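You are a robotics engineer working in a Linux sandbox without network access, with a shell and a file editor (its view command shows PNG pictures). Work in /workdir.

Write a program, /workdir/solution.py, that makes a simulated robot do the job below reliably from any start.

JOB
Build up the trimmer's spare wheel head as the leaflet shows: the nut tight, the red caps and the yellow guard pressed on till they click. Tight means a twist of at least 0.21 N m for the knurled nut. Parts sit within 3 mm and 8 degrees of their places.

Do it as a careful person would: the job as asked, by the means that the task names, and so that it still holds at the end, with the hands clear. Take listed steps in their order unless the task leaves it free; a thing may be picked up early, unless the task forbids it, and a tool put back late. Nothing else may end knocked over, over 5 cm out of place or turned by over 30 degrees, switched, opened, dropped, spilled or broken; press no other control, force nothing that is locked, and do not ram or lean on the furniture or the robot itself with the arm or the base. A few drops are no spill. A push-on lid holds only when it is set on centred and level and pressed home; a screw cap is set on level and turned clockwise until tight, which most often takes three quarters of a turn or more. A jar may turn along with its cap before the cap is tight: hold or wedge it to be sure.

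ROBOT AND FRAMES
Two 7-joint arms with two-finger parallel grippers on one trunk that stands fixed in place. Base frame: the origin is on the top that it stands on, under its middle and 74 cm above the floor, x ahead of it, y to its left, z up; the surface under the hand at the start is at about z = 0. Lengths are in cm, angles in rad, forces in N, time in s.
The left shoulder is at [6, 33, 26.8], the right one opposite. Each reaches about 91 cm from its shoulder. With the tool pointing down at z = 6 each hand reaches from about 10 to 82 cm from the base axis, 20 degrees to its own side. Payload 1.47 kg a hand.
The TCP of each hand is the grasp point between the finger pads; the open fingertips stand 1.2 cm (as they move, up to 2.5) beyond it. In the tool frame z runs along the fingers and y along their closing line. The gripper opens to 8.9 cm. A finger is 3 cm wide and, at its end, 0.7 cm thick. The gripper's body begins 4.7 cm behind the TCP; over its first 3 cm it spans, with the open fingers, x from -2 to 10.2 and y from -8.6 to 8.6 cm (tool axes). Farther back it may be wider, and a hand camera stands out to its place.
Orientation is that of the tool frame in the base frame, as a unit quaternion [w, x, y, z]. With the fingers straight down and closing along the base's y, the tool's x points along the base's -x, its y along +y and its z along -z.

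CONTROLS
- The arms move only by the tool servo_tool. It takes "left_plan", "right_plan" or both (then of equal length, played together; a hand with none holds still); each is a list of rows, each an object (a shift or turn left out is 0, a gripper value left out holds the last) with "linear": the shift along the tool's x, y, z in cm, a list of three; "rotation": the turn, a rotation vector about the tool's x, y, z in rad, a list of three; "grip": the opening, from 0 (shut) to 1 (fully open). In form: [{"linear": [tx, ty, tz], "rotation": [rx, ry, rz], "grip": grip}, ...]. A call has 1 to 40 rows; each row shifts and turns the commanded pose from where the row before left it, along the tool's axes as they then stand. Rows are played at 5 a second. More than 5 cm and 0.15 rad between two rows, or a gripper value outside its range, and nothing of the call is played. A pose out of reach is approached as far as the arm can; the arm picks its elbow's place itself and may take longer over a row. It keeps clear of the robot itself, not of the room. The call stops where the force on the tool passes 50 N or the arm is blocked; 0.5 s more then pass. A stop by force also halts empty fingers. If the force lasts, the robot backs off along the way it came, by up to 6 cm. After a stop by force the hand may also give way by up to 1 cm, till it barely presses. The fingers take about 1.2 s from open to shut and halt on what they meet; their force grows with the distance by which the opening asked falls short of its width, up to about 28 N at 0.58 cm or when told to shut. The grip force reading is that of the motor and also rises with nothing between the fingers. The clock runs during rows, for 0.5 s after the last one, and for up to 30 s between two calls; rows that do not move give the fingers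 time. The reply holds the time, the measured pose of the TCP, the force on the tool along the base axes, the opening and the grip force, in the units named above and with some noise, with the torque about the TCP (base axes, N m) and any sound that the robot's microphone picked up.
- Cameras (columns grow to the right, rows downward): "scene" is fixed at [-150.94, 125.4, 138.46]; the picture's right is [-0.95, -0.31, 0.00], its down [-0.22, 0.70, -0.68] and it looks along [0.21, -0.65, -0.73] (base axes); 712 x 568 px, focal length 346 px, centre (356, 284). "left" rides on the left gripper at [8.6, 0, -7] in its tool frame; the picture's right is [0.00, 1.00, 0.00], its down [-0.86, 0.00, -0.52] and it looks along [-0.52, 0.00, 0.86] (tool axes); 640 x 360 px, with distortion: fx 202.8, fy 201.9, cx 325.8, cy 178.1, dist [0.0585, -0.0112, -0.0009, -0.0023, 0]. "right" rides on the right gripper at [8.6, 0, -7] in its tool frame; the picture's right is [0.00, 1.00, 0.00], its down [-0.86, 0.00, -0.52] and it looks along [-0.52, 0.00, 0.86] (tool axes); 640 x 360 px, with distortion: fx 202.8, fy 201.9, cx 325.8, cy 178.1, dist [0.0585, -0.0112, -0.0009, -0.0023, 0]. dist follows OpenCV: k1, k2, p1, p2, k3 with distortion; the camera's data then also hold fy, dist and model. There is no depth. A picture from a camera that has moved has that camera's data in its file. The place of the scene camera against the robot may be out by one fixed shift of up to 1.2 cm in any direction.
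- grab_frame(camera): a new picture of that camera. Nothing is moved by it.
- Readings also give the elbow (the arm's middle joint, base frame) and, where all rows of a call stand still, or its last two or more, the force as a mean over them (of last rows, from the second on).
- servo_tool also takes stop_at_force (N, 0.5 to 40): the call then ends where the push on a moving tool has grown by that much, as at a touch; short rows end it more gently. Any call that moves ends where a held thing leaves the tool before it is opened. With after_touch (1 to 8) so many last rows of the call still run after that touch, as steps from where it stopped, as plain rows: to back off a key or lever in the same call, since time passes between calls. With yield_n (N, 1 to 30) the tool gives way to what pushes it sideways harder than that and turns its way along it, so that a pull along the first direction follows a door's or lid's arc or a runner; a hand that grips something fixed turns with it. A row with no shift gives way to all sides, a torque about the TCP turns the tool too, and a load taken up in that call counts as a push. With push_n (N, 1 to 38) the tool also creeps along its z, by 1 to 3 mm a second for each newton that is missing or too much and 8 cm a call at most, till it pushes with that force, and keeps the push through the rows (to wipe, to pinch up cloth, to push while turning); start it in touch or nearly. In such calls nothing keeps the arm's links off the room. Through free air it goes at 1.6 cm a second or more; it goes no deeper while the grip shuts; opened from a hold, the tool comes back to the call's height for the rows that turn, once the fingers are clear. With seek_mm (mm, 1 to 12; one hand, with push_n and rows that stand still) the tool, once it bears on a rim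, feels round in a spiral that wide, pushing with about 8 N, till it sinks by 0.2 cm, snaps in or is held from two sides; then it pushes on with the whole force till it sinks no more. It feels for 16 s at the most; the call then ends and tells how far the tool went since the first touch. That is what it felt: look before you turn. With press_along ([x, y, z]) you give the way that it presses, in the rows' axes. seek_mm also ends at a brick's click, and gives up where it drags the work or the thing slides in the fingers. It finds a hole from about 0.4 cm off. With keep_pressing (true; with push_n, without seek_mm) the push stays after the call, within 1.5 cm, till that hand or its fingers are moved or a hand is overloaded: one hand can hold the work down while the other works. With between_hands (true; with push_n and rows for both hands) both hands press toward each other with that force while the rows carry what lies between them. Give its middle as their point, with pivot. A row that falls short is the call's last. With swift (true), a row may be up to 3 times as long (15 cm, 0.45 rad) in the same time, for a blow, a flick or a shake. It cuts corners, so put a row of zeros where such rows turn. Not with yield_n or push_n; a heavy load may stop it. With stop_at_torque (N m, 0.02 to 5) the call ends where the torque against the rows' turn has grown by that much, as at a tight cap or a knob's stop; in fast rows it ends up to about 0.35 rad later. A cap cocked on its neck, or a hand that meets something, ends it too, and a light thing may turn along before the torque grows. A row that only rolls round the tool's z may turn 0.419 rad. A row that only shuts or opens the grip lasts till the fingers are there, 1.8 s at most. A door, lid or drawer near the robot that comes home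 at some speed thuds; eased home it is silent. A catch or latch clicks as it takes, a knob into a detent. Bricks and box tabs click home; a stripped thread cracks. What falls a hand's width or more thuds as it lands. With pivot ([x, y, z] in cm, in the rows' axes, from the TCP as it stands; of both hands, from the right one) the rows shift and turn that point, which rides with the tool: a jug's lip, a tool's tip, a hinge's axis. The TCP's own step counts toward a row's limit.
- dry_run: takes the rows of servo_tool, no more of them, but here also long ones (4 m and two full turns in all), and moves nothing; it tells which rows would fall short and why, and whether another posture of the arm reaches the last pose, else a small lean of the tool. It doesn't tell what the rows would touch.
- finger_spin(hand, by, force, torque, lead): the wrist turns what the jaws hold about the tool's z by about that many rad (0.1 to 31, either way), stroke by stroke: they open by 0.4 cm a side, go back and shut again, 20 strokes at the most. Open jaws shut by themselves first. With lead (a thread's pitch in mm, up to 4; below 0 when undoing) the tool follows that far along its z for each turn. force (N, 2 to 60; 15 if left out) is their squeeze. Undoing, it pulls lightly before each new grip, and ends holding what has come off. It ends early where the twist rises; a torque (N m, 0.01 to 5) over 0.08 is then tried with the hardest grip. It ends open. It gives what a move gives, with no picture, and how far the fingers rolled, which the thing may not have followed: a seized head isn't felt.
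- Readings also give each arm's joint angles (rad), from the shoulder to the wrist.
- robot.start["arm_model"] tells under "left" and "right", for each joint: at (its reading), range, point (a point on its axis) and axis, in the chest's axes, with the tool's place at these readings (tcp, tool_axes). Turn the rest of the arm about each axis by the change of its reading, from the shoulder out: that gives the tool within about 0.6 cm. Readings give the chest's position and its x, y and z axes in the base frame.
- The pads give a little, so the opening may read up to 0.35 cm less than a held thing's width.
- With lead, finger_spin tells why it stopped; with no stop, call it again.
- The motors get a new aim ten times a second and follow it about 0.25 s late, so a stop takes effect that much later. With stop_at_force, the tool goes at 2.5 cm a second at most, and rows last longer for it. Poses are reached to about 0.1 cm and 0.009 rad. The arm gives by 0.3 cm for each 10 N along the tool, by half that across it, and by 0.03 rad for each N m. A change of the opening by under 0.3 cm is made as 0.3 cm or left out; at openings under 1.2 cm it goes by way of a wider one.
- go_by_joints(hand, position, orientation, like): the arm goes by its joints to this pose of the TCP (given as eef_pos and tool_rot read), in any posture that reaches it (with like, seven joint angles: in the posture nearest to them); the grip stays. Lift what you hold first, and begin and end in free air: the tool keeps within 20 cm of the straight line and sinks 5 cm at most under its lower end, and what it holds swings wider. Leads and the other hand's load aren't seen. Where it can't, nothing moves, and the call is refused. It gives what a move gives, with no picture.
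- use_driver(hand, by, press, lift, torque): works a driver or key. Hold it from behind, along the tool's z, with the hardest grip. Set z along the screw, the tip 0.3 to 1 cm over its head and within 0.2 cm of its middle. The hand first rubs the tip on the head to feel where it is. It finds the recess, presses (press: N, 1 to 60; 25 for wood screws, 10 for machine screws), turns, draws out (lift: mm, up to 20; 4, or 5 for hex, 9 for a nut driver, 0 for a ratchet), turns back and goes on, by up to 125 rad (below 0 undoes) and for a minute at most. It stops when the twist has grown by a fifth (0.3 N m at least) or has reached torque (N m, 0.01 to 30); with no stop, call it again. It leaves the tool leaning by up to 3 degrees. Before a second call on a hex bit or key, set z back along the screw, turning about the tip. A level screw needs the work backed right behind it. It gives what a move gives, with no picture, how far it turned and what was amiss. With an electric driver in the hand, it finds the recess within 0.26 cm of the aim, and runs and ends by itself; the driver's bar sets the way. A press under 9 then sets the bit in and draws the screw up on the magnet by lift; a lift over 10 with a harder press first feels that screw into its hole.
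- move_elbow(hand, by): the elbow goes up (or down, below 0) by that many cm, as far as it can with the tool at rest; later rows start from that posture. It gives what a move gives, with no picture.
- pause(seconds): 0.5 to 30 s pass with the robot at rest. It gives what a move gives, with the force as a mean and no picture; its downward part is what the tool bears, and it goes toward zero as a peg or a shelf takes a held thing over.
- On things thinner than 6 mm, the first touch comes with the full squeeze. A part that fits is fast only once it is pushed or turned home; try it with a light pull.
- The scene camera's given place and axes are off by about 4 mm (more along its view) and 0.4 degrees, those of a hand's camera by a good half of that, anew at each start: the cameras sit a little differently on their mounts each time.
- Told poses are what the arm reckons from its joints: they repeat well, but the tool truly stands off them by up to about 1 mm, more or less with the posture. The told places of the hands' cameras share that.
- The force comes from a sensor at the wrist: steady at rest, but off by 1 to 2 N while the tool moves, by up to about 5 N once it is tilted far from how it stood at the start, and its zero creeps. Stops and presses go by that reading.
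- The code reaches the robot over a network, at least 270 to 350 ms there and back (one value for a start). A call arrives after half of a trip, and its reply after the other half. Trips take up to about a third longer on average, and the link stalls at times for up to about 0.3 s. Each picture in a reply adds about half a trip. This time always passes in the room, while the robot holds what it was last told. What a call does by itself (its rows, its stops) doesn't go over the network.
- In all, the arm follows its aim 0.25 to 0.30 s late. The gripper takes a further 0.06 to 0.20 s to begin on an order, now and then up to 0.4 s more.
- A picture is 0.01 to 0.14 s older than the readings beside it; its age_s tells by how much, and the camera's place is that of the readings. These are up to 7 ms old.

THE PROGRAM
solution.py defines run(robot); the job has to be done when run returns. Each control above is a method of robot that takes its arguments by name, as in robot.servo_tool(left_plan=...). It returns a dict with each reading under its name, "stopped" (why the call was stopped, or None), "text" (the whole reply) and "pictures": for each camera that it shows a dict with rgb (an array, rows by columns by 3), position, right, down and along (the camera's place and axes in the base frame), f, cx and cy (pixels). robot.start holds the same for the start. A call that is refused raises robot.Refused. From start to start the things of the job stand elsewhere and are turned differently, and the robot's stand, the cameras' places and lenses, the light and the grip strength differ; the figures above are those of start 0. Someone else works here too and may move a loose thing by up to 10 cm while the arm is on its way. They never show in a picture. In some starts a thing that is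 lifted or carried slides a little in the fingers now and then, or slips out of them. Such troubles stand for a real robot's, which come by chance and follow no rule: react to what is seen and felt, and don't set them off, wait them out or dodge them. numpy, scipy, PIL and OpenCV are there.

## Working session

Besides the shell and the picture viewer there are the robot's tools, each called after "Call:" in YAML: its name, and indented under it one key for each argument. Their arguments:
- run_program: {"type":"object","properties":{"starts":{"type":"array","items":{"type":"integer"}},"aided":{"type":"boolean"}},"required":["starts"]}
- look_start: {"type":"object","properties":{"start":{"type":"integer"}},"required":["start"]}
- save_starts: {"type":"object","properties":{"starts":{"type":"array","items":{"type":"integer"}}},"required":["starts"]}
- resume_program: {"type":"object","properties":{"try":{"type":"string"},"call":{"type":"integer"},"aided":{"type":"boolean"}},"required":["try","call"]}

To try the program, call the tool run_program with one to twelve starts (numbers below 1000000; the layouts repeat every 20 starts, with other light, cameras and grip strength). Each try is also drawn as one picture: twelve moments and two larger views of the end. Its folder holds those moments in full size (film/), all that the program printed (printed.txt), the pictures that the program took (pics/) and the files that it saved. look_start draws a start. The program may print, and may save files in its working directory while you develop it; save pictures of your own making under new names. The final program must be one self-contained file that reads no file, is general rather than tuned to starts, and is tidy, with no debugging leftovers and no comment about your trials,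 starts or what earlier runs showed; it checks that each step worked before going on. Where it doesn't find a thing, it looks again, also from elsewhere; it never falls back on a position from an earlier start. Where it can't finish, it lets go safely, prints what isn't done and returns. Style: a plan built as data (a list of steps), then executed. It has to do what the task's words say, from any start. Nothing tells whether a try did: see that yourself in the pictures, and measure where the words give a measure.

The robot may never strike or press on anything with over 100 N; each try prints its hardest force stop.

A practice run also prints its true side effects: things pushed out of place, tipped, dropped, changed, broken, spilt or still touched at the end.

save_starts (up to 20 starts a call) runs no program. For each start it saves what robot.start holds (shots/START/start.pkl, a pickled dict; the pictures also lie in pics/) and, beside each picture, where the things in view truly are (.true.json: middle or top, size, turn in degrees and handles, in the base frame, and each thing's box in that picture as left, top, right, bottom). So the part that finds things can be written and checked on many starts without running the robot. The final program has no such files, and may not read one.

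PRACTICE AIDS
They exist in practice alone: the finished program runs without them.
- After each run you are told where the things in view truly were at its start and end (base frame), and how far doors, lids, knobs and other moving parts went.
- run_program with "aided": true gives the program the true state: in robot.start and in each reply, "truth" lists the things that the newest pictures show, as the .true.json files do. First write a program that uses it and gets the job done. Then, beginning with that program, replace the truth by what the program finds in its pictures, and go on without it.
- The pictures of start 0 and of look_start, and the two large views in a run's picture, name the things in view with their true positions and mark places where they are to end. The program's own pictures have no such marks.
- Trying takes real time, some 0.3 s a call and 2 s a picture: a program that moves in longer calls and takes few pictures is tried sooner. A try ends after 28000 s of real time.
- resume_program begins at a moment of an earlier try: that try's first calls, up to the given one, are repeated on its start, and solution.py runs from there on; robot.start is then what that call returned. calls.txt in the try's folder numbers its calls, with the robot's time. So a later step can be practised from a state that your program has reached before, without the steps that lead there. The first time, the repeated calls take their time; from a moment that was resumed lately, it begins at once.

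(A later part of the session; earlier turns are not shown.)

```bash
cd /workdir && cat src/a_geometry.py src/b_things.py
```

```text
"""Builds up the trimmer's spare wheel head, following its leaflet.

Lengths are in cm, angles in degrees, forces in N. Every thing has its own frame,
with the origin in the middle of its underside and, once assembled, the casting's axes.
"""
from dataclasses import dataclass, field
from functools import lru_cache
from itertools import chain, combinations, islice, product
from typing import Callable

import cv2
import numpy as np
from scipy.spatial import ConvexHull
from scipy.spatial.transform import Rotation


# ---------------------------------------------------------------- geometry

UP = np.array([0., 0., 1.])
POINTING_DOWN = np.diag([-1., 1., -1.])


def turn(vector):
    """Rotation matrix of a rotation vector in rad."""
    return cv2.Rodrigues(np.asarray(vector, float))[0]


def turn_vector(matrix):
    return Rotation.from_matrix(matrix).as_rotvec()


def about_z(angle):
    return turn([0, 0, np.radians(angle)])


def about_x(angle):
    return turn([np.radians(angle), 0, 0])


def about_y(angle):
    return turn([0, np.radians(angle), 0])


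def wrap(angle):
    return (angle + 180) % 360 - 180


def heading(vector):
    return np.degrees(np.arctan2(vector[1], vector[0]))


def length(vector):
    return np.linalg.norm(vector, axis=-1)


def unit(vector):
    return vector / (length(vector)[..., None] + 1e-9)


def lean_and_yaw(matrix):
    """Splits a rotation into a turn about z followed by a lean (a level rotation vector)."""
    axis = np.cross(UP, matrix[:, 2])
    size = length(axis)
    lean = np.arctan2(size, matrix[2, 2]) * (axis / size if size > 1e-9 else np.array([1., 0, 0]))
    return lean, heading((turn(-lean) @ matrix)[:, 0])


class Pose:
    """A rigid placement; `a @ b` chains two and `a(points)` maps points."""

    def __init__(self, p=(0, 0, 0), R=np.eye(3)):
        self.p, self.R = np.array(p, float), np.array(R, float)

    def __call__(self, points):
        return np.asarray(points, float) @ self.R.T + self.p

    def __matmul__(self, other):
        return Pose(self(other.p), self.R @ other.R)

    def inverse(self):
        return Pose(-self.p @ self.R, self.R.T)

    def nudged(self, twist):
        """Shifted by twist[:3] and turned by twist[3:] about its own origin, in the outer axes."""
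        return Pose(self.p + twist[:3], turn(twist[3:6]) @ self.R)

    def shifted(self, shift):
        return Pose(self.p + shift, self.R)

    def raised(self, height):
        return self.shifted(height * UP)

    def near(self, other, distance, angle):
        return length(self.p - other.p) < distance and np.degrees(length(turn_vector(self.R.T @ other.R))) < angle

    @property
    def yaw(self):
        return lean_and_yaw(self.R)[1]

    @property
    def tilt(self):
        return np.degrees(np.arccos(np.clip(self.R[2, 2], -1, 1)))


def level(x, y, z, yaw=0.):
    return Pose((x, y, z), about_z(yaw))


def tool_pose(p, yaw, pitch=0.):
    """The tool pointing down. At yaw 0 the camera is on the -x side; pitch lowers that side."""
    return Pose(p, about_z(yaw) @ about_y(-pitch) @ POINTING_DOWN)


def circle(radius, x=0., y=0., sides=32):
    angles = np.arange(sides) * 2 * np.pi / sides
    return np.c_[x + radius * np.cos(angles), y + radius * np.sin(angles)]


def rectangle(x0, x1, y0, y1, corner=0.):
    if not corner:
        return np.array([(x0, y0), (x1, y0), (x1, y1), (x0, y1)], float)
    inner = rectangle(x0 + corner, x1 - corner, y0 + corner, y1 - corner)
    points = np.vstack([circle(corner, x, y, 24) for x, y in inner])
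    return points[ConvexHull(points).vertices]


def layer(outline, z):
    return np.c_[outline, np.full(len(outline), z)]


def prism(outline, z0, z1):
    return np.vstack([layer(outline, z0), layer(outline, z1)])


def box(x0, x1, y0, y1, z0, z1):
    return prism(rectangle(x0, x1, y0, y1), z0, z1)


def cushion(half_x, half_y, corner, z0, z1, fillet):
    """A block with rounded corners and a rounded top edge."""
    def outline(inset):
        return rectangle(inset - half_x, half_x - inset, inset - half_y, half_y - inset, corner - inset)
    arc = np.radians([0, 22.5, 45, 67.5, 90])
    return np.vstack([layer(outline(0), z0)] + [
        layer(outline(fillet * (1 - np.cos(a))), z1 - fillet * (1 - np.sin(a))) for a in arc])


class Shape:
    """A union of convex solids, each given by its corners, with the rims of holes drawn on it."""

    def __init__(self, solids, rims=(), spacing=.2):
        self.solids = solids
        self.corners = np.vstack(solids)
        self.middle = (self.corners.min(0) + self.corners.max(0)) / 2
        self.radius = length(self.corners - self.middle).max()
        self.planes, edges = [], []
        for corners in solids:
            hull = ConvexHull(corners)
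            normals = hull.equations[:, :3]
            self.planes.append(np.unique(hull.equations.round(5) + 0., axis=0))
            for face, neighbours in enumerate(hull.neighbors):
                for k, other in enumerate(neighbours):
                    if face < other and normals[face] @ normals[other] < .9999:
                        ends = corners[np.delete(hull.simplices[face], k)]
                        edges.append((*ends, normals[face], normals[other]))
        for rim, normal in rims:
            edges += [(a, b, normal, normal) for a, b in zip(rim, np.roll(rim, 1, axis=0))]
        samples = []
        for a, b, first, second in edges:
            count = int(np.ceil(length(b - a) / spacing))
            samples += [(a + (b - a) * (i + .5) / count, (b - a) / count, first, second) for i in range(count)]
        self.points, self.steps, self.first, self.second = np.array(samples).transpose(1, 0, 2)
        bend = (self.first * self.second).sum(1)
        self.drawn = (bend < .7) | (bend > .9999)

    def edges(self, eye):
        """Indices of the edge points that can be seen from eye."""
        rays = eye - self.points
        first, second = (rays * self.first).sum(1) > 0, (rays * self.second).sum(1) > 0
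        index = np.flatnonzero((first != second) | (first & self.drawn))
        return index[~self.hides(eye, self.points[index], -.02)]

    def hides(self, eye, points, margin=0.):
        """Tells for each point whether this shape, grown by margin, stands between it and eye."""
        hidden = np.zeros(len(points), bool)
        for planes in self.planes:
            start = planes[:, :3] @ eye + planes[:, 3] - margin
            rate = (points - eye) @ planes[:, :3].T
            cross = -start / np.where(np.abs(rate) < 1e-9, 1e-9, rate)
            enter = np.where(rate <= -1e-9, cross, 0).max(1, initial=0)
            leave = np.where(rate > -1e-9, cross, 1).min(1, initial=1)
            hidden |= enter < leave
        return hidden

    def contains(self, points):
        """Tells whether any of the points lies inside this shape."""
        for corners, planes in zip(self.solids, self.planes):
            near = points[((points > corners.min(0)) & (points < corners.max(0))).all(1)]
            if len(near) and (near @ planes[:, :3].T + planes[:, 3]).max(1).min() < 0:
                return True
        return False


def collides(shape, pose, things):
    """Tells whether a shape so placed cuts into one of the things."""
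    corners = pose(shape.corners)
    low, high = corners.min(0), corners.max(0)
    for thing in things:
        if (thing.corners.min(0) < high).all() and (thing.corners.max(0) > low).all():
            other, relative = thing.kind.shape, pose.inverse() @ thing.pose
            if shape.contains(relative(other.points)) or other.contains(relative.inverse()(shape.points)):
                return True
    return False


def holes(radius, z, *centres, facing=1):
    return [(layer(circle(radius, x, y, 24), z), facing * UP) for x, y in centres]


def through_holes(radius, height, *centres):
    return holes(radius, height, *centres) + holes(radius, 0, *centres, facing=-1)


# ---------------------------------------------------------------- the things of the job

DECK = 4.6
LEFT_SPINDLE, RIGHT_SPINDLE, STUD, DOWEL = (0., 1.455), (0., -2.), (-5.81, -.57), (-3.81, -.57)
GUARD_PINS = [(4.47, 1.87), (4.47, -1.87)]

# Middle and spread of each colour, as the logarithms of red and of blue over green, less the bench's.
COLOURS = {
    'bench': ((0, 0), (.05, .05)), 'green': ((-.33, -.42), (.15, .17)), 'slate': ((.125, .29), (.035, .04)),
    'grey': ((.21, .21), (.045, .055)), 'red': ((1.1, .16), (.25, .12)), 'blue': ((-.25, .8), (.13, .2)),
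    'yellow': ((.38, -.65), (.09, .3)), 'tan': ((.41, -.11), (.05, .06))}


@dataclass
class Grip:
    """Where an upright part is taken: the point between the fingertips, and the tool's yaw on the part."""
    width: float
    tips: tuple
    yaw: float = 0.


@dataclass(eq=False)
class Kind:
    name: str
    colours: tuple
    shape: Shape
    grip: Grip = None
    count: int = 1
    shade: tuple = (0, 9)                           # the range of its brightness, with the bench's as 1
    round: bool = False
    falls: list = field(default_factory=list)       # the other ways it can come to rest, as rotations


@dataclass(eq=False)
class Thing:
    kind: Kind
    pose: Pose
    score: float = 1.

    @property
    def middle(self):
        return self.pose(self.kind.shape.middle)

    @property
    def corners(self):
        return self.pose(self.kind.shape.corners)

    @property
    def foot(self):
        return self.corners[:, 2].min()

    @property
    def top(self):
        return self.corners[:, 2].max()

    @property
    def fallen(self):
        return self.pose.tilt > 30

    @property
    def showing(self):
        """The corners of the piece that shows its own colour: a steel wheel on its rim mirrors the floor but for its crown."""
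        corners = self.corners
        if self.kind in (FEED_WHEEL, PINCH_WHEEL) and self.fallen:
            return corners[corners[:, 2] > .55 * self.top + .45 * self.foot]
        return corners


def post(radius, centre, z0, z1):
    return prism(circle(radius, *centre, sides=16), z0, z1)


def ring(radius, height, bore):
    return Shape([prism(circle(radius), 0, height)], through_holes(bore, height, (0, 0)))


def chamfered(radius, z0, z1, chamfer):
    return np.vstack([prism(circle(radius), z0, z1 - chamfer), layer(circle(radius - chamfer), z1)])


CASTING = Kind('head casting', ('green',), Shape(
    [cushion(9.17, 7.78, 1.43, 0, 1.77, .43), cushion(7.8, 4.6, 1.27, 1.77, DECK, .28),
     post(.39, LEFT_SPINDLE, DECK, 7.27), post(.39, RIGHT_SPINDLE, DECK, 7.27), post(.29, STUD, DECK, 7.27),
     post(.2, DOWEL, DECK, 5.77), *[post(.24, pin, DECK, 5.52) for pin in GUARD_PINS]],
    holes(.56, 1.8, *rectangle(-7.21, 7.21, -6.32, 6.32)), spacing=.3))
LEAFLET = Kind('leaflet', ('grey',), Shape(
    [np.array([(x, y, z) for x, z in ((0, 0), (13.5, 0), (13.5, 26.45)) for y in (-21, 21)])], spacing=.8))
WALL = Kind('wall', (), Shape([box(0, 10, -120, 120, -5, 90)], spacing=10))
BOARD = Kind('board', ('slate',), Shape([box(-11, 11, -11, 11, 0, .9)], spacing=.6), count=2)
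BLOCK = Kind('rest block', ('tan',), Shape([box(-1.2, 1.2, -2.2, 2.2, 0, .7)]))

BUSH = Kind('flanged bush', ('yellow',), Shape(
    [chamfered(.95, 0, .42, .06), chamfered(.64, .42, 2, .06)], through_holes(.4, 2, (0, 0))),
    Grip(1.3, (0, 0, .75)), count=2, round=True, falls=[about_y(100), about_y(180)])
SHIELD = Kind('dust shield', ('grey',), Shape(
    [prism(rectangle(-2.25, 2.25, -4.02, 4.02, .55), 0, .18), box(2, 2.27, -2.75, 2.75, .18, 1.92)],
    through_holes(.73, .18, (-.75, 1.73), (-.75, -1.73))), Grip(.27, (2.135, 0, .7), 90),
    shade=(0, .8), falls=[about_y(-157)])
FEED_WHEEL = Kind('feed wheel', ('grey',), ring(1.91, 1.2, .68), Grip(3.85, (.8, 0, .5)),
                  shade=(.25, 9), round=True, falls=[about_y(90)])
PINCH_WHEEL = Kind('pinch wheel', ('grey',), ring(1.29, 1.2, .68), Grip(2.7, (.8, 0, .5)),
                   shade=(.25, 9), round=True, falls=[about_y(90)])
CAP = Kind('spindle cap', ('red',), Shape(
    [np.vstack([prism(circle(.85), 0, 1.27), layer(circle(.47), 1.6)])], holes(.4, 0, (0, 0), facing=-1)),
    Grip(1.7, (0, 0, .45)), count=2, round=True, falls=[about_y(90), about_y(180)])
GUIDE = Kind('edge guide', ('blue',), Shape(
    [prism(np.vstack([rectangle(-2.55, 1.52, -1.3, 1.3), [(2.55, .42), (2.55, -.42)]]), 0, 1.6)],
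    through_holes(.31, 1.6, (.85, 0), (-1.15, 0))), Grip(2.6, (-.5, 0, .4)), falls=[about_x(90), about_y(-90)])
NUT = Kind('knurled nut', ('yellow', 'tan'), Shape(
    [chamfered(1.38, .65, 1.6, .075), prism(circle(.7), 0, .65)], through_holes(.3, 1.6, (0, 0)) + holes(1.28, 1.6, (0, 0))),
    Grip(2.8, (0, 0, .5)), round=True, falls=[about_y(44), about_y(90), about_y(180)])
GUARD = Kind('finger guard', ('yellow',), Shape(
    [box(-2.3, 2.3, -2.8, 2.8, 4.1, 4.25), box(1.95, 2.3, -2.8, 2.8, 0, 4.1), box(.37, 2.3, -2.8, 2.8, 0, 1.22)],
    through_holes(.26, 1.22, (1.3, 1.87), (1.3, -1.87))), Grip(5.6, (1.4, 0, 2.5)),
    falls=[about_y(90), about_y(-56), about_y(180), about_x(90), about_x(-90)])
PARTS = [BUSH, SHIELD, FEED_WHEEL, PINCH_WHEEL, CAP, GUIDE, NUT, GUARD]
```

```bash
cd /workdir && cat src/c_vision.py
```

```text
# ---------------------------------------------------------------- seeing

def fingertip(gap):
    """How far the fingertips stand beyond the TCP at an opening."""
    return np.sqrt(5.5 ** 2 - (gap / 2 - .888) ** 2) - 2.974


def finger_solids(gap):
    """Pad, backing, knuckle and link of both fingers, in the tool's frame."""
    y, z = gap / 2, fingertip(gap)
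    link = np.vstack([box(-1.4, 1.4, y + .2, y + 2.1, z - 5.2, z - 3.9), box(-1.4, 1.4, 1.2, max(5.3, y + 3.6), -5.6, -4.7)])
    finger = [box(-1.52, 1.52, y, y + .7, z - 3.9, z), box(-.8, .8, y + .6, y + 1.35, z - 4.2, z - .8), link]
    return finger + [solid * [1, -1, 1] for solid in finger]


def sample(image, pixels):
    """Bilinear values of an image at an array of (column, row)."""
    grid = pixels.reshape(len(pixels), -1, 2).astype(np.float32)
    values = cv2.remap(image, grid[..., 0], grid[..., 1], cv2.INTER_LINEAR, borderMode=cv2.BORDER_REPLICATE)
    return values.reshape(pixels.shape[:-1] + image.shape[2:])


def camera_pose(picture):
    u, _, vt = np.linalg.svd(np.array([picture['right'], picture['down'], picture['along']], float).T)
    return Pose(picture['position'], u @ vt)


@dataclass
class Camera:
    """What is known of a hand's camera: its told place on the tool, the error of that, and the bench's tint in it."""
    mount: Pose
    error: np.ndarray = field(default_factory=lambda: np.zeros(6))
    bench_tint: np.ndarray = None


HIDDEN = -1


class View:
    """One picture of a hand's camera, with the place it was taken from."""

    def __init__(self, picture, camera, gap):
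        self.told = camera_pose(picture)
        self.tool = self.told @ camera.mount.inverse()
        self.correct(camera.error)
        self.focal = np.array([picture['f'], picture.get('fy', picture['f'])])
        self.centre = np.array([picture['cx'], picture['cy']])
        self.lens = np.array(picture.get('dist', np.zeros(5)), float)
        self.image = cv2.GaussianBlur(np.asarray(picture['rgb'], np.float32), (0, 0), .6)
        self.size = np.array(self.image.shape[1::-1])
        self.fingers = Shape(finger_solids(gap), spacing=20)
        logs = np.log(cv2.GaussianBlur(self.image, (0, 0), .7) + 4)
        tint = logs[..., [0, 2]] - logs[..., [1]]
        if camera.bench_tint is None:
            camera.bench_tint = self.commonest(tint)
        misfit = [length((tint - camera.bench_tint - middle) / spread) for middle, spread in COLOURS.values()]
        self.colour = np.argmin(misfit + [np.full_like(misfit[0], 3.2)], axis=0)
        self.colour[self.covered(self.fingers, self.tool, 2)] = HIDDEN
        self.colour[self.size[1] - 24:] = HIDDEN
        green, bench = self.image[..., 1], self.coloured(['bench'])
        self.shade = green / np.median(green[bench] if bench.sum() > 2000 else green)
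        blueness = (tint - camera.bench_tint) @ (-1, 1) + .035 * np.log(self.shade + .01)      # shadows are bluish
        neutral = self.coloured(['slate', 'grey'])
        self.colour[neutral] = np.where(blueness[neutral] > .085, *map(list(COLOURS).index, ['slate', 'grey']))
        warm = cv2.erode(self.coloured(['yellow', 'tan']).astype(np.uint8), np.ones((3, 3)))
        self.colour[self.coloured(['grey']) & (cv2.dilate(warm, np.ones((11, 11))) > 0)] = HIDDEN       # blurred borders

    def commonest(self, tint):
        """The commonest pale green tint at the bench's height."""
        spots = np.mgrid[12:50, -55:55, :1].reshape(3, -1).T
        tints = sample(tint, self.project(spots[self.shows(spots)]))
        tints = tints[length(tints - (-.3, -.2)) < .22]
        alike = length(tints[:, None] - tints[::10]) < .05
        return np.median(tints[alike[:, alike.sum(0).argmax()]], axis=0)

    def correct(self, mount_error):
        self.camera = self.told @ Pose().nudged(mount_error)

    def project(self, points):
        local = (points - self.camera.p) @ self.camera.R
        flat = local[..., :2] / np.maximum(local[..., 2:], .1)
        flat *= np.minimum(1, 2.2 / (length(flat)[..., None] + 1e-9))
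        x, y = flat[..., 0], flat[..., 1]
        k1, k2, p1, p2, k3 = self.lens
        r2 = x * x + y * y
        gain = 1 + r2 * (k1 + r2 * (k2 + r2 * k3))
        bent = np.stack([x * gain + 2 * p1 * x * y + p2 * (r2 + 2 * x * x),
                         y * gain + 2 * p2 * x * y + p1 * (r2 + 2 * y * y)], -1)
        return bent * self.focal + self.centre

    def rays(self, pixels):
        """The directions in which the pixels look."""
        flat = (np.asarray(pixels, float).reshape(-1, 1, 2) - self.centre) / self.focal
        flat = cv2.undistortPointsIter(flat, np.eye(3), self.lens, None, None, (3, 20, 1e-7)).reshape(-1, 2)
        return unit(np.c_[flat, np.ones(len(flat))] @ self.camera.R.T)

    def on_plane(self, pixels, z):
        """Where the rays through the pixels meet the level plane at height z."""
        rays = self.rays(pixels)
        return self.camera.p + rays * ((z - self.camera.p[2]) / np.minimum(rays[:, 2], -1e-3))[:, None]

    def shows(self, points, others=()):
        """Tells for each point whether it is in the picture and not behind a finger or another thing."""
        pixels = self.project(points)
        seen = ((pixels > 3) & (pixels < self.size - [4, 24])).all(1)
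        for shape, pose, margin in [(self.fingers, self.tool, .08)] + [(t.kind.shape, t.pose, -.02) for t in others]:
            back = pose.inverse()
            seen &= ~shape.hides(back(self.camera.p), back(points), margin)
        return seen

    def covered(self, shape, pose, margin):
        """The pixels that a shape covers, and those within margin of them."""
        mask = np.zeros(self.image.shape[:2], np.uint8)
        for solid in shape.solids:
            cv2.fillConvexPoly(mask, cv2.convexHull(self.project(pose(solid)).round().astype(np.int32)), 1)
        return cv2.dilate(mask, np.ones((2 * margin + 1,) * 2)) > 0

    def coloured(self, colours):
        return np.isin(self.colour, [list(COLOURS).index(name) for name in colours])

    def fill(self, thing):
        """The share of a thing's silhouette that has its colours."""
        inside = self.covered(thing.kind.shape, thing.pose, 0) & (self.colour != HIDDEN)
        return np.count_nonzero(inside & self.coloured(thing.kind.colours)) / max(np.count_nonzero(inside), 1)

    def belies(self, thing):
        """Tells whether a cap read as standing on one end shows the other; only its underside has a dark hole."""
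        if thing.kind is not CAP or abs(thing.pose.R[2, 2]) < .9:
            return False
        rings = [thing.middle + layer(circle(radius, sides=12), .75) for radius in (.22, .65)]
        middle, rim = [np.median(sample(self.image, self.project(ring)).sum(1)) for ring in rings]
        return (middle < .75 * rim) != thing.fallen

    def patches(self, kind, explained=(), least_shade=0.):
        """The convex hulls of the patches that look like a kind of thing, largest first, without what is explained."""
        mask = (self.coloured(kind.colours) & (self.shade >= least_shade)).astype(np.uint8)
        for thing in explained:
            mask[self.covered(thing.kind.shape, thing.pose, 2)] = 0
        mask = cv2.morphologyEx(mask, cv2.MORPH_OPEN, np.ones((3, 3)))
        count, labels, stats, _ = cv2.connectedComponentsWithStats(mask)
        areas, hulls = stats[:, cv2.CC_STAT_AREA], []
        for label in sorted(range(1, count), key=lambda label: -areas[label]):
            if areas[label] > 30 and kind.shade[0] < np.median(self.shade[labels == label]) < kind.shade[1]:
                hulls.append(cv2.convexHull(np.argwhere(labels == label)[:, ::-1].astype(np.float32)))
        return hulls

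    def may_be(self, patch, kind, point):
        """Tells whether a patch is whole and about as large as a thing of this kind looks at a point."""
        extent = cv2.minEnclosingCircle(patch)[1] * ((point - self.camera.p) @ self.camera.R[:, 2]) / self.focal[0]
        return .45 < extent / kind.shape.radius < 1.9 and ((patch > 1) & (patch < self.size - [2, 26])).all()

    def overlap(self, points, patch):
        """How well the points' silhouette and a patch cover each other in the picture, from 0 to 1."""
        hulls = [cv2.convexHull(self.project(points).astype(np.float32))[:, 0], patch[:, 0]]
        both = np.clip(np.vstack(hulls), 0, self.size - [1, 24])
        scale = 120 / (np.ptp(both, axis=0) + 1)
        first, second = [cv2.fillConvexPoly(np.zeros((120, 120), np.uint8), ((hull - both.min(0)) * scale * 8).astype(np.int32),
                                            1, shift=3) for hull in hulls]
        return np.count_nonzero(first & second) / max(np.count_nonzero(first | second), 1)


class Outline:
    """The edges of a shape as a view should show them, and the search for them in its picture."""

    def __init__(self, view, shape, pose, others=()):
        index = shape.edges(pose.inverse()(view.camera.p))
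        index = index[view.shows(pose(shape.points[index]), others)] if len(index) else index
        self.view, self.index, self.points = view, index, shape.points[index]
        self.pixels = view.project(pose(self.points))
        along = view.project(pose(self.points + shape.steps[index])) - self.pixels
        self.weight = np.minimum(length(along), 4)
        self.along = unit(along)
        self.across = self.along[:, ::-1] * [1, -1]

    def contrast(self, reach):
        """Offsets across the edges, and the relative contrast at each, as points by offsets."""
        offsets = np.arange(-np.ceil(reach) - 1, np.ceil(reach) + 1.25, .5)
        line = self.pixels[:, None] + offsets[:, None] * self.across[:, None]
        colours = sum(sample(self.view.image, line + side * self.along[:, None]) for side in (-1, 0, 1)) / 3
        step = length(colours[:, 2:] - colours[:, :-2])
        return offsets[1:-1], step, np.sqrt(length(colours[:, 1:-1]) + 40)

    def match(self, reach):
        """For each point: the offset of the likeliest edge, and how clear that edge is (0 to 1)."""
        offsets, step, scale = self.contrast(reach)
        before, here, after = step[:, :-2], step[:, 1:-1], step[:, 2:]
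        clear = (here / scale[:, 1:-1]) ** 2
        clear = np.where((here >= before) & (here > after), clear / (clear + .5), 0)
        best = (clear * np.exp(-(offsets[1:-1] / reach) ** 2)).argmax(1)
        at = np.arange(len(best)), best
        fine = .25 * (after[at] - before[at]) / np.maximum(2 * here[at] - before[at] - after[at], 1e-6)
        return offsets[1:-1][best] + np.clip(fine, -.25, .25), clear[at]


def fit(views, shape, place, spread, reaches=(4, 2.5, 1.5, 1.5), others=(), guess=0.):
    """Finds the unknowns with which the shape's edges fall on edges in the pictures.

    place(unknowns, view) gives the shape's pose (and may correct the view); spread tells how far
    each unknown is expected to be from 0. Returns the unknowns and the share of edges found.
    """
    spread = np.asarray(spread, float)
    unknowns, support = np.zeros(len(spread)) + guess, 0.
    for reach in reaches:
        slopes, misses, weights, total = [], [], [], 1e-9
        for view in views:
            outline = Outline(view, shape, place(unknowns, view), others)
            if len(outline.index) < 4:
                continue
            miss, clear = outline.match(reach)
            moved = [view.project(place(unknowns + step, view)(outline.points)) for step in np.eye(len(spread)) * 1e-4]
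            slopes.append(((np.array(moved) - outline.pixels) * outline.across).sum(2).T / 1e-4)
            misses.append(miss)
            weights.append(clear * outline.weight)
            total += outline.weight.sum()
        if not slopes:
            break
        slopes, misses, weights = np.vstack(slopes), np.concatenate(misses), np.concatenate(weights)
        change = np.zeros(len(spread))
        for _ in range(6):
            trust = weights / (1 + ((misses - slopes @ change) / (.4 * reach)) ** 2) ** 2
            change = np.linalg.solve((slopes.T * trust) @ slopes + np.diag(spread ** -2),
                                     (slopes.T * trust) @ misses - unknowns / spread ** 2)
        unknowns = unknowns + change
        support = (weights * np.exp(-((misses - slopes @ change) / .9) ** 2)).sum() / total
    for view in views:
        place(unknowns, view)
    return unknowns, support


def mount_error(views, casting):
    """The error of a camera's mount and the casting's pose with which the views agree best, and the share of edges found."""
    def place(unknowns, view):
        view.correct(unknowns[:6])
        return casting.pose.nudged(np.array([*unknowns[6:8], 0, 0, 0, unknowns[8]]))

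    def fit_from(guess):
        return fit(views, CASTING.shape, place, [.25] * 3 + [.005] * 3 + [.5, .5, .01], (10, 7, 4, 2.5, 1.5, 1.5), guess=guess)

    best, jolts = fit_from(0.), .5 * np.eye(9)[[2, 6, 7]]       # jolted out of a fit to the wrong ones of the parallel edges
    for jolt in [*jolts, *-jolts] * 2:
        best = max(best, fit_from(best[0] + jolt), key=lambda result: result[1])
    return best[0][:6], place(best[0], views[0]), best[1]


FLAT = [0, 1, 5]


def refit(views, thing, spread, reaches=(4, 2.5, 1.5, 1.5), others=(), axes=np.eye(3)):
    """The thing where its edges are seen, and the share of them found.

    spread holds the expected errors of its place and turn, along and about the given axes.
    """
    free = np.flatnonzero(spread)
    basis = np.kron(np.eye(2), axes)[:, free]

    def place(unknowns, _=None):
        return thing.pose.nudged(basis @ unknowns)

    unknowns, support = fit(views, thing.kind.shape, place, np.array(spread)[free], reaches, others)
    return Thing(thing.kind, place(unknowns), thing.score), support


def centre_of(patch):
    moments = cv2.moments(patch)
    return np.array([moments['m10'], moments['m01']]) / moments['m00']


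def meeting_point(sightings):
    """The point nearest to the rays through the middles of the patches, and by how much they miss it."""
    eyes = [view.camera.p for view, _ in sightings]
    across = [np.eye(3) - np.outer(ray, ray) for view, patch in sightings for ray in view.rays(centre_of(patch))]
    point = np.linalg.solve(sum(across), sum(matrix @ eye for matrix, eye in zip(across, eyes)))
    return point, max(length(matrix @ (point - eye)) for matrix, eye in zip(across, eyes))


def seen_middle(kind, rotation):
    """From the origin of a thing so turned to the middle of what shows its colour."""
    thing = Thing(kind, Pose(R=rotation))
    return thing.middle + (thing.showing[:, 2].min() - thing.foot) / 2 * UP


def lay_on(view, patch, kind, rotation, floor):
    """A thing of this kind, turned so, that rests on the floor where the patch is seen."""
    middle = seen_middle(kind, rotation)
    foot = floor - (kind.shape.corners @ rotation.T)[:, 2].min()
    spot = view.on_plane(centre_of(patch), foot + middle[2])[0]
    return Thing(kind, Pose(spot - middle, rotation))


def cover(sightings, thing):
    """How well a thing covers its patch in each view, from 0 to 1."""
    return np.mean([view.overlap(thing.showing, patch) for view, patch in sightings])


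def slide_onto(sightings, thing, stride, free=FLAT):
    """Shifts and turns a thing, in ever smaller strides, till it best covers its patch in each view."""
    steps = np.eye(6)[free] / np.repeat([1, thing.kind.shape.radius], 3)
    best = Thing(thing.kind, thing.pose, cover(sightings, thing))
    while stride > .08:
        pivot = Pose(best.middle)
        trials = [Thing(thing.kind, pivot.nudged(stride * step) @ pivot.inverse() @ best.pose) for step in (*steps, *-steps)]
        for trial in trials:
            trial.score = cover(sightings, trial)
        trial = max(trials, key=lambda trial: trial.score)
        if trial.score > best.score + 1e-3:
            best = trial
        else:
            stride /= 2
    return best


def first_guesses(sightings, kind, place):
    """The likeliest turns of a small thing for each way it can rest; place(rotation) puts the thing so turned."""
    guesses, least = [], .4
    for rest in [np.eye(3), *kind.falls]:
        yaws = [0] if kind.round and abs(rest[2, 2]) > .99 else range(0, 360, 20)
        turned = [place(about_z(yaw) @ rest) for yaw in yaws]
        for guess in turned:
            guess.score = cover(sightings, guess)
        least, kept = max(least, *(guess.score - .2 for guess in turned)), []
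        for guess in sorted(turned, key=lambda guess: -guess.score):
            if len(kept) < 5 and guess.score > least and not any(guess.pose.near(other.pose, 9, 30) for other in kept):
                kept.append(guess)
        guesses += kept
    return guesses


def read_as(sightings, guess, spread, others=()):
    """The guess fitted to the patches and then to the edges, with a score for both."""
    guess = slide_onto(sightings, guess, .3, np.flatnonzero(np.array(spread) >= .1))
    reaches = (8, 6, 4, 2.5, 1.5, 1.5) if guess.kind is SHIELD else (4, 2.5, 1.5, 1.5)
    views = [view for view, _ in sightings]
    thing, support = refit(views, guess, spread, reaches, others)
    thing.score = cover(sightings, thing) * np.sqrt(support) * .7 ** sum(view.belies(thing) for view in views)
    return thing


def readings_on(view, patch, kind, floor):
    """The ways in which a patch can be a small thing of this kind that rests on the floor."""
    sightings, lean = [(view, patch)], .05 if kind is SHIELD else 0
    for guess in first_guesses(sightings, kind, lambda rotation: lay_on(view, patch, kind, rotation, floor)):
        thing = read_as(sightings, guess, [.3, .3, 1.9 * lean, lean, lean, .15])
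        thing.score *= 1 if guess.pose.tilt < 1 else .85
        yield thing


def readings_at(sightings, kind, middle, floor, others):
    """The ways in which patches of two views can be one small thing of this kind, be it level, leaning or fallen."""
    for guess in first_guesses(sightings, kind, lambda rotation: Thing(kind, Pose(middle - seen_middle(kind, rotation), rotation))):
        leaning = read_as(sightings, guess, [.3, .3, .3, .2, .2, .15], others)
        flat = read_as(sightings, guess, [.3, .3, .3, .01, .01, .15], others)
        if abs(flat.foot - floor) < .5:
            flat = read_as(sightings, Thing(kind, flat.pose.raised(floor - flat.foot)), [.2, .2, .05, .003, .003, .05], others)
        for thing, odds in ((flat, 1), (leaning, 1 if kind is SHIELD else .93)):
            thing.score *= odds * (.92 if thing.fallen else .8 if thing.pose.tilt > 18 else 1)
            if thing.foot > floor - .5:
                yield thing


def read_again(views, thing, others):
    """A known thing fitted to the edges alone, for where its patch runs into something of like colour."""
    lean = .15 if thing.kind is SHIELD else .02
    thing, support = refit(views, thing, [.3, .3, .2, lean, lean, .1], (6, 4, 2.5, 1.5, 1.5), others)
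    thing.score = .85 * min(view.fill(thing) * (not view.belies(thing)) for view in views) * np.sqrt(support)
    return thing
```

```bash
cd /workdir && cat src/d_bench.py src/e_hand.py
```

```text
# ---------------------------------------------------------------- what is where

SHOULDERS = {'left': np.array([6., 33.]), 'right': np.array([6., -33.])}
ROBOT_BODY = Thing(Kind('robot', (), Shape(
    [post(radius, centre, 0, height) for centre in SHOULDERS.values() for radius, height in ((6.4, 1.5), (5, 34))]
    + [post(8.3, (-3, 0), 0, 8), post(5, (-3, 0), 0, 60)], spacing=1.5)), Pose())


class Trouble(Exception):
    """A step can't go on as planned."""


def outline_of(points):
    """The convex hull of points, seen from above."""
    return cv2.convexHull(points[:, :2].astype(np.float32))[:, 0]


def within(point, points):
    """How far a point lies inside the outline of others; below 0 outside it."""
    return cv2.pointPolygonTest(outline_of(points), (float(point[0]), float(point[1])), True)


def alike(one, other):
    return bool(set(one.colours) & set(other.colours))


def same_place(one, other):
    return one.kind is other.kind and length(one.middle - other.middle) < 2.5


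def clash(view, one, other):
    """Two readings that can't both be true, as they stand for the same piece of the picture."""
    return (alike(one.kind, other.kind) and length(one.middle - other.middle) < 6
            and view.overlap(one.corners, cv2.convexHull(view.project(other.corners).astype(np.float32))) > .2)


class Bench:
    """The things on the bench, as last seen."""

    def __init__(self):
        self.leaflet = self.casting = None
        self.fixtures = [ROBOT_BODY]
        self.boards = []
        self.loose = []
        self.mounted = []       # the parts that are done, placed in the casting's frame
        self.refuted = []       # readings that a close look did not bear out
        self.doubted = []       # readings on which a grasp failed

    @property
    def fitted(self):
        return [Thing(part.kind, self.casting.pose @ part.pose) for part in self.mounted]

    @property
    def things(self):
        return [thing for thing in (self.leaflet, self.casting, *self.boards, *self.loose, *self.fitted) if thing]

    @property
    def wanted(self):
        """The kinds of which some are still loose."""
        return [kind for kind in (BLOCK, *PARTS) if kind.count > sum(part.kind is kind for part in self.mounted)]

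    def likeliest(self, kind):
        return max((thing for thing in self.loose if thing.kind is kind), key=lambda thing: thing.score, default=None)

    def mount(self, kind, seat):
        """Counts the part at a seat as done."""
        self.mounted.append(Thing(kind, seat))
        self.loose = [thing for thing in self.loose if not same_place(thing, self.fitted[-1])]

    def expect_fallen(self, part):
        """Takes a part that slipped to lie under the place where it was last held."""
        self.loose.append(Thing(part.kind, level(*part.pose.p[:2], self.floor(part.pose.p), part.pose.yaw)))

    def floor(self, point):
        """The height of the top that lies under a point."""
        bases = self.boards + [thing for thing in self.loose if thing.kind is BLOCK]
        tops = [thing.pose(solid) for thing in bases for solid in thing.kind.shape.solids]
        if self.casting:
            tops += [self.casting.pose(solid) for solid in CASTING.shape.solids[:2]]
        return max([0.] + [top[:, 2].max() for top in tops if within(point, top) > 0])

    def in_work_area(self, view, point, nearest=4):
        """Tells whether a point is in sight, on the bench and at least so far in front of the robot."""
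        return (point[0] > nearest and abs(point[1] - (self.casting or self.leaflet).pose.p[1]) < 64
                and all(length(point[:2] - base) > 8 for base in SHOULDERS.values())
                and within(point, self.leaflet.corners) < -1 and view.shows(point[None], [self.leaflet, *self.fixtures])[0])

    def find_leaflet(self, view):
        """Its pictures cut the leaflet's white into pieces, so the largest of these are tried together."""
        pieces = [patch for patch in view.patches(LEAFLET, least_shade=1.1)[:5] if cv2.contourArea(patch) > 300]
        readings = [self.large_thing(view, cv2.convexHull(np.vstack(some)), LEAFLET, [0])
                    for count in (1, 2, 3) for some in combinations(pieces, count)]
        readings = [thing for thing in readings if thing.score > .45 and 30 < thing.pose.p[0] < 68]
        self.leaflet = max(readings, key=lambda thing: thing.score, default=None)
        if self.leaflet:
            self.fixtures.append(Thing(WALL, level(self.leaflet.corners[:, 0].max(), 0, 0)))
        return self.leaflet is not None

    def large_thing(self, view, patch, kind, yaws):
        guesses = [lay_on(view, patch, kind, about_z(yaw), 0) for yaw in yaws]
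        guess = max((slide_onto([(view, patch)], guess, kind.shape.radius / 6) for guess in guesses), key=lambda thing: thing.score)
        thing, support = refit([view], guess, [.6, .6, 0, 0, 0, .06], (8, 4, 2.5, 2))
        thing.score = guess.score * np.sqrt(support)
        return thing

    def find_casting(self, view):
        patches = [patch for patch in view.patches(CASTING, [self.leaflet]) if cv2.contourArea(patch) > 150
                   and self.in_work_area(view, view.on_plane(centre_of(patch), 2)[0])]
        if patches:
            patch = cv2.convexHull(np.vstack(patches))
            rough = self.large_thing(view, patch, CASTING, (0, 45, 90, 135))
            ends = [Thing(CASTING, rough.pose @ level(0, 0, 0, yaw)) for yaw in (0, 180)]
            casting, support = max((refit([view], end, [.3, .3, 0, 0, 0, .02]) for end in ends), key=lambda r: r[1])
            if rough.score * view.shows(rough.corners).mean() > .4:
                self.casting = casting
                return True
        return False

    def note_boards(self, view):
        for patch in view.patches(BOARD, [self.leaflet])[:2]:
            if cv2.contourArea(patch) > 3000 and self.in_work_area(view, view.on_plane(centre_of(patch), .9)[0]):
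                board = self.large_thing(view, patch, BOARD, (-30, 0, 30))
                board.score *= view.shows(board.corners).mean()
                same = [known for known in self.boards if length(known.middle - board.middle) < 18]
                if board.score > max([.2] + [known.score if view.fill(known) > .6 else .45 for known in same]):
                    self.boards = [known for known in self.boards if known not in same] + [board]

    def patches(self, view, kind):
        return view.patches(kind, [self.leaflet] + [thing for thing in self.fitted if alike(thing.kind, kind)])

    def readings(self, view, kind):
        """The ways in which patches of a view can be loose things of this kind."""
        for patch in self.patches(view, kind):
            spot = view.on_plane(centre_of(patch), 2)[0]
            if view.may_be(patch, kind, spot) and self.in_work_area(view, spot, nearest=-8):
                floors = {self.floor(view.on_plane(centre_of(patch), z)[0]) for z in (1.5, 5.4)}
                for floor in floors | {min(self.floor(spot), .9)}:
                    for thing in readings_on(view, patch, kind, floor):
                        thing.score *= 1 if floor < 1.7 and self.in_work_area(view, spot) else .75
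                        if thing.score > .35 and self.stands(thing):
                            thing.score *= .6 ** sum(same_place(thing, other) for other in self.refuted)
                            yield thing

    def stands(self, thing):
        if thing.kind is BLOCK:
            return abs(thing.foot - .9) < .1
        return abs(thing.foot - self.floor(thing.middle)) < (.9 if thing.kind is SHIELD else .1)

    def refute(self, thing):
        """Gives up a reading, and trusts later ones at its place less."""
        self.loose = [other for other in self.loose if not same_place(thing, other)]
        self.refuted.append(thing)

    def hidden_share(self, eye, thing):
        """The share of a thing that is behind other things or, as eye sees it, runs into one of its own colour."""
        points = thing.pose(thing.kind.shape.points[::5])
        hidden = np.zeros(len(points), bool)
        for other in self.obstacles(but=thing):
            if other.kind is not BOARD and other.kind is not BLOCK:
                ends, margin = (eye + 1.3 * (points - eye), .3) if alike(other.kind, thing.kind) else (points, -.03)
                hidden |= other.kind.shape.hides(other.pose.inverse()(eye), other.pose.inverse()(ends), margin)
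        return hidden.mean()

    def merge(self, views, readings, benefit):
        """Takes the best readings in place of the known things they clash with, unless these scored better by the benefit."""
        fresh = []
        for thing in sorted(readings, key=lambda thing: -thing.score):
            rivals = [known for known in self.loose if any(clash(view, thing, known) for view in views)]
            if not any(known in fresh or known.score > thing.score + benefit for known in rivals):
                self.loose = [known for known in self.loose if known not in rivals] + [thing]
                fresh.append(thing)
        return fresh

    def note(self, view):
        """Brings the boards and loose things up to date with a view."""
        self.note_boards(view)
        self.loose = [thing for thing in self.loose if thing.kind in self.wanted and (
            view.fill(thing) > .25 or view.shows(thing.corners, self.obstacles(but=thing)).mean() < .4)]
        self.merge([view], [thing for kind in self.wanted for thing in self.readings(view, kind)], .12)

    def locate(self, views, expected):
        """The part that two views show at or near the expected one, however it stands or lies; None if they show none."""
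        others = [thing for thing in self.things if thing.kind is CASTING or thing.kind.grip and not alike(thing.kind, expected.kind)]
        readings = [read_again(views, thing, others) for thing in self.loose
                    if thing.kind.grip and alike(thing.kind, expected.kind) and length(thing.middle - expected.middle) < 12]
        for kind in (kind for kind in self.wanted if kind.grip and alike(kind, expected.kind)):
            for patches in product(*[self.patches(view, kind) for view in views]):
                sightings = list(zip(views, patches))
                middle, miss = meeting_point(sightings)
                if (miss < .2 + .15 * kind.shape.radius and length(middle - expected.middle) < 12 and -.5 < middle[2] < 11
                        and all(view.may_be(patch, kind, middle) for view, patch in sightings)):
                    readings += readings_at(sightings, kind, middle, min(self.floor(middle), middle[2]), others)
        missing = not any(thing.kind is expected.kind and thing.score > .5 for thing in self.loose)
        least = max(.42 - .06 * missing * sum(same_place(expected, other) for other in self.refuted), .3)
        readings = [thing for thing in readings if thing.score > least]
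        for thing in readings:
            sunk = thing.foot < self.floor(min(thing.corners, key=lambda corner: corner[2])) - .5
            thing.score *= .8 ** sunk * .87 ** sum(thing.pose.near(other.pose, 1.5, 20) for other in self.doubted)
        fresh = self.merge(views, readings, 1)
        found = [thing for thing in fresh if thing.kind is expected.kind]
        if found:
            self.loose = [thing for thing in self.loose if thing in found or not same_place(thing, expected)]
        return min(found, key=lambda thing: length(thing.middle - expected.middle), default=None)

    def shows_seated(self, view, part):
        """Tells whether a view shows a part sitting at its place on the casting."""
        others = [self.casting] + [other for other in self.fitted if not same_place(other, part)]
        seen, support = refit([view], part, [.02, .02, .3, .02, .02, .01], (6, 4, 2.5, 1.5), others)
        height, lean = (.6, 15) if part.kind is SHIELD else (.25, 6)        # the shield tips till a wheel weighs on it
        return support > .3 and view.fill(seen) > .3 and -.4 < seen.pose.p[2] - part.pose.p[2] < height and seen.pose.tilt < lean

    def obstacles(self, but=None):
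        return [thing for thing in self.things if thing is not but] + self.fixtures

    def is_free(self, outline, margin):
        """Tells whether an outline on the bench lies on one flat top, and by a margin clear of all things."""
        return len({self.floor(point) for point in outline}) == 1 and not any(
            within(point, thing.corners) > -margin - (thing not in self.loose) * 2.5
            for thing in self.things if thing.kind is not BOARD for point in (outline.mean(0), *outline))

    def free_spots(self, shoulder, near, radius):
        """Flat places for a part of this radius where a hand can work upright; the roomy and near ones first."""
        spots = [np.array([x, y]) for x in range(14, 44, 2) for y in range(-58, 60, 2)
                 if 25 < length((x, y) - shoulder) < 46 and length((x, y) - near[:2]) > 4]
        for reach, spot in product((radius + 2, radius + .5, radius * .6), sorted(spots, key=lambda spot: length(spot - near[:2]))):
            if self.is_free(circle(reach, *spot, sides=12), 1.5):
                yield np.array([*spot, self.floor(spot)])


# ---------------------------------------------------------------- a hand

FULL_GAP = 8.87
SLIPPED = 'the held thing left the tool'
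HAND_BODY = [box(-2.6, 2.6, -5.3, 5.3, -7.7, -4.7), box(-3.7, 3.7, -5.3, 5.3, -17, -7.7), box(-6, -3.5, -2.5, 2.5, -12, -8),
             box(2.6, 10.7, -4.5, 4.5, -11, -5.6), prism(circle(5, sides=8), -30, -17)]


def grown(solids, sideways, lengthways):
    steps = box(-sideways, sideways, -sideways, sideways, -lengthways, lengthways)
    clouds = [(solid[:, None] + steps).reshape(-1, 3) for solid in solids]
    return Shape([cloud[ConvexHull(cloud).vertices] for cloud in clouds], spacing=.5)


@lru_cache(maxsize=None)
def hand_shape(gap, sideways, lengthways=.12):
    """The hand at an opening, with a margin around it."""
    return grown(finger_solids(gap) + HAND_BODY, sideways, lengthways)


@lru_cache(maxsize=None)
def with_margin(kind):
    return grown(kind.shape.solids, .9, .9)


def lowest(pose, gap):
    return pose(hand_shape(round(gap, 1), 0., 0.).corners)[:, 2].min()


def attitude(pose):
    """The tool's yaw, and its lean in the axes so turned."""
    lean, yaw = lean_and_yaw(pose.R @ POINTING_DOWN)
    return yaw, about_z(-yaw) @ lean


def backed(pose, distance):
    return pose @ Pose((0, 0, -distance))


def centred(pose, kind):
    """A part's pose in the tool's frame once the shutting fingers have squared and centred it."""
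    if kind.round and abs(pose.R[1, 2]) < .7:
        across = np.array([0, 1, 0]) - pose.R[1, 2] * pose.R[:, 2]
    else:
        across = max(pose.R.T, key=lambda axis: abs(axis[1]))
    R = turn(np.cross(across / length(across) * np.sign(across[1]), (0, 1, 0))) @ pose.R
    point = np.array(kind.grip.tips) if kind is SHIELD and abs(R[1, 0]) > .7 else kind.shape.middle
    return Pose(pose(point) * [1, 0, 1] - R @ point, R)


class OutOfReach(Trouble):
    """This hand can't set the part on; the other one may."""


class Dropped(Trouble):
    """A part is no longer between the fingers."""

    def __init__(self, part):
        super().__init__(f'the {part.kind.name} slipped out of the fingers')
        self.part = part


class Hand:
    def __init__(self, robot, name):
        self.robot, self.name = robot, name
        self.side = 1 if name == 'left' else -1
        self.shoulder = SHOULDERS[name]
        self.pose = Pose()
        self.load = None        # the part in the fingers, placed in the tool's frame
        self.rest_pitch = 0.    # the tool's pitch at which that part is to be set down
        self.least_gap = 0.     # below this opening the part is gone
        self.clicked = False
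        self.failures = 0       # how often it could not reach the place of the present step
        self.read(robot.start)
        self.camera = Camera(self.pose.inverse() @ camera_pose(robot.start['pictures'][name]))

    def read(self, reply):
        w, x, y, z = reply[f'{self.name}_tool_rot']
        before = self.pose.p
        self.pose = Pose(reply[f'{self.name}_eef_pos'], Rotation.from_quat([x, y, z, w]).as_matrix())
        self.gap = reply[f'{self.name}_finger_gap']
        self.last_joint = np.degrees(reply[f'{self.name}_joint angles'][6])
        self.clicked |= any('snap' in line or 'click' in line for line in reply['text'].split('\n') if line.startswith('heard'))
        if self.load and (self.gap < self.least_gap or SLIPPED in reply['text']):
            part, self.load, back = self.held, None, before - self.pose.p
            part.pose = part.pose.shifted(unit(back) * min(length(back), 5))
            raise Dropped(part)
        return reply

    @property
    def held(self):
        """The part in the fingers, placed in the base frame."""
        return Thing(self.load.kind, self.pose @ self.load.pose)

    def wrist_at(self, pose):
        """Where the wrist's housing, which stands off the tool's axis, would be at a pose near the present one."""
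        return pose(about_z(180 + self.side * self.last_joint) @ (7.6, 0, -24.7))

    def bearing(self, pose):
        return heading(pose.p[:2] - self.shoulder)

    def wind(self, pose):
        """The tool's yaw against the arm's bearing; the wrist can take it from 0 to 360."""
        return (attitude(pose)[0] - self.bearing(pose)) % 360

    def swung(self, pose, position):
        """The pose taken to another position, with the wrist wound the same."""
        return Pose(position, about_z(self.bearing(Pose(position)) - self.bearing(pose)) @ pose.R)

    def suits(self, pose, lenient=False):
        """Tells whether the arm can take a pose without folding up, stretching out or winding its wrist to the end."""
        wrist = backed(pose, 24.7).p
        out = length(wrist[:2] - self.shoulder)
        return 15 < out < 66 and np.hypot(out - 7.6, wrist[2] - 26.8) > 13.6 - .3 * lenient and (lenient or 15 < self.wind(pose) < 345)

    def path(self, goals, step, turn_step=7.5):
        """Poses in even steps from the present one through the goals, never turning the wrist past its ends."""
        here, poses = self.pose, []
        yaw, lean = attitude(here)
        rough = self.bearing(here) + 180 + self.side * self.last_joint
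        yaw = rough + wrap(yaw - rough)
        for goal in goals:
            goal_yaw, goal_lean = attitude(goal)
            swing = wrap(goal_yaw - yaw)
            if abs(swing) > 5:
                swing = self.bearing(goal) + self.wind(goal) - yaw
            turning = abs(swing) + np.degrees(length(goal_lean - lean))
            count = max(1, int(np.ceil(max(length(goal.p - here.p) / step, turning / turn_step))))
            poses += [Pose(here.p + (goal.p - here.p) * share,
                           about_z(yaw + swing * share) @ turn(lean + (goal_lean - lean) * share) @ POINTING_DOWN)
                      for share in np.arange(1, count + 1) / count]
            here, yaw, lean = goal, yaw + swing, goal_lean
        return poses

    def rows(self, poses):
        steps = [a.inverse() @ b for a, b in zip([self.pose] + poses, poses)]
        return [{'linear': step.p.tolist(), 'rotation': turn_vector(step.R).tolist()} for step in steps]

    def reaches(self, goals):
        for coarseness in (1, 2, 4):
            rows = self.rows(self.path(goals, 8 * coarseness, 20 * coarseness))
            if len(rows) <= 40:
                break
        try:
            return 'every row is in reach' in self.robot.dry_run(**{f'{self.name}_plan': rows})['text']
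        except self.robot.Refused:
            return False

    def servo(self, rows, **options):
        return self.read(self.robot.servo_tool(**{f'{self.name}_plan': rows}, **options))

    def move(self, goal, step=4., gap=None, **options):
        """Goes straight to a pose. Returns whether the way was free."""
        rows = self.rows(self.path([goal], step))
        if gap is not None:
            rows[0]['grip'] = min(gap / FULL_GAP, 1.)
        for first in range(0, len(rows), 40):
            reply = self.servo(rows[first:first + 40], **options)
            if reply['stopped']:
                return SLIPPED in reply['text']
        return True

    def go(self, goal, step=4., gap=None):
        """A move through free air. Where it fails, the hand goes back the way it came."""
        start = self.pose
        for _ in range(3):
            free = self.move(goal, step, gap)
            if not free or self.pose.near(goal, .4, 3):
                break
        if not (free and self.pose.near(goal, 1.5, 8)):
            self.move(start, step)
            raise Trouble(f'the {self.name} hand did not get through')

    def stands_over(self, goal, tolerance):
        return length(goal.p[:2] - self.pose.p[:2]) < tolerance

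    def settle(self, goal):
        """Takes the hand to a pose as exactly as the arm allows."""
        for _ in range(4):
            self.move(goal)
            if self.stands_over(goal, .045):
                return
        if not self.stands_over(goal, .13):
            raise OutOfReach(f'the {self.name} hand can\'t hold its place')

    def feel_to(self, goal, step=.1):
        """Creeps to a pose. Returns whether it touched something on the way."""
        return not self.move(goal, step, stop_at_force=4)

    def set_gap(self, gap):
        self.servo([{'grip': min(gap / FULL_GAP, 1.)}])

    def grip(self, thing, width):
        """Shuts the fingers on a thing. Returns whether they halted at its width."""
        self.set_gap(0)
        self.least_gap = max(width - .6, .1)
        if self.least_gap < self.gap < width + .3:
            self.load = Thing(thing.kind, centred(self.pose.inverse() @ thing.pose, thing.kind))
        return self.load is not None

    def release(self, slack):
        """Lets go of the part; returns it as it then stands."""
        thing, self.load = self.held, None
        self.set_gap(self.gap + 2 * slack)
        return thing

    def spin(self, angle, torque, lead):
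        """Turns the nut between the fingers. Returns the robot's account of it."""
        self.load = None
        return self.read(self.robot.finger_spin(hand=self.name, by=angle, force=15, torque=torque, lead=lead))['text']

    def look(self):
        return View(self.robot.grab_frame(camera=self.name)['pictures'][self.name], self.camera, self.gap)
```

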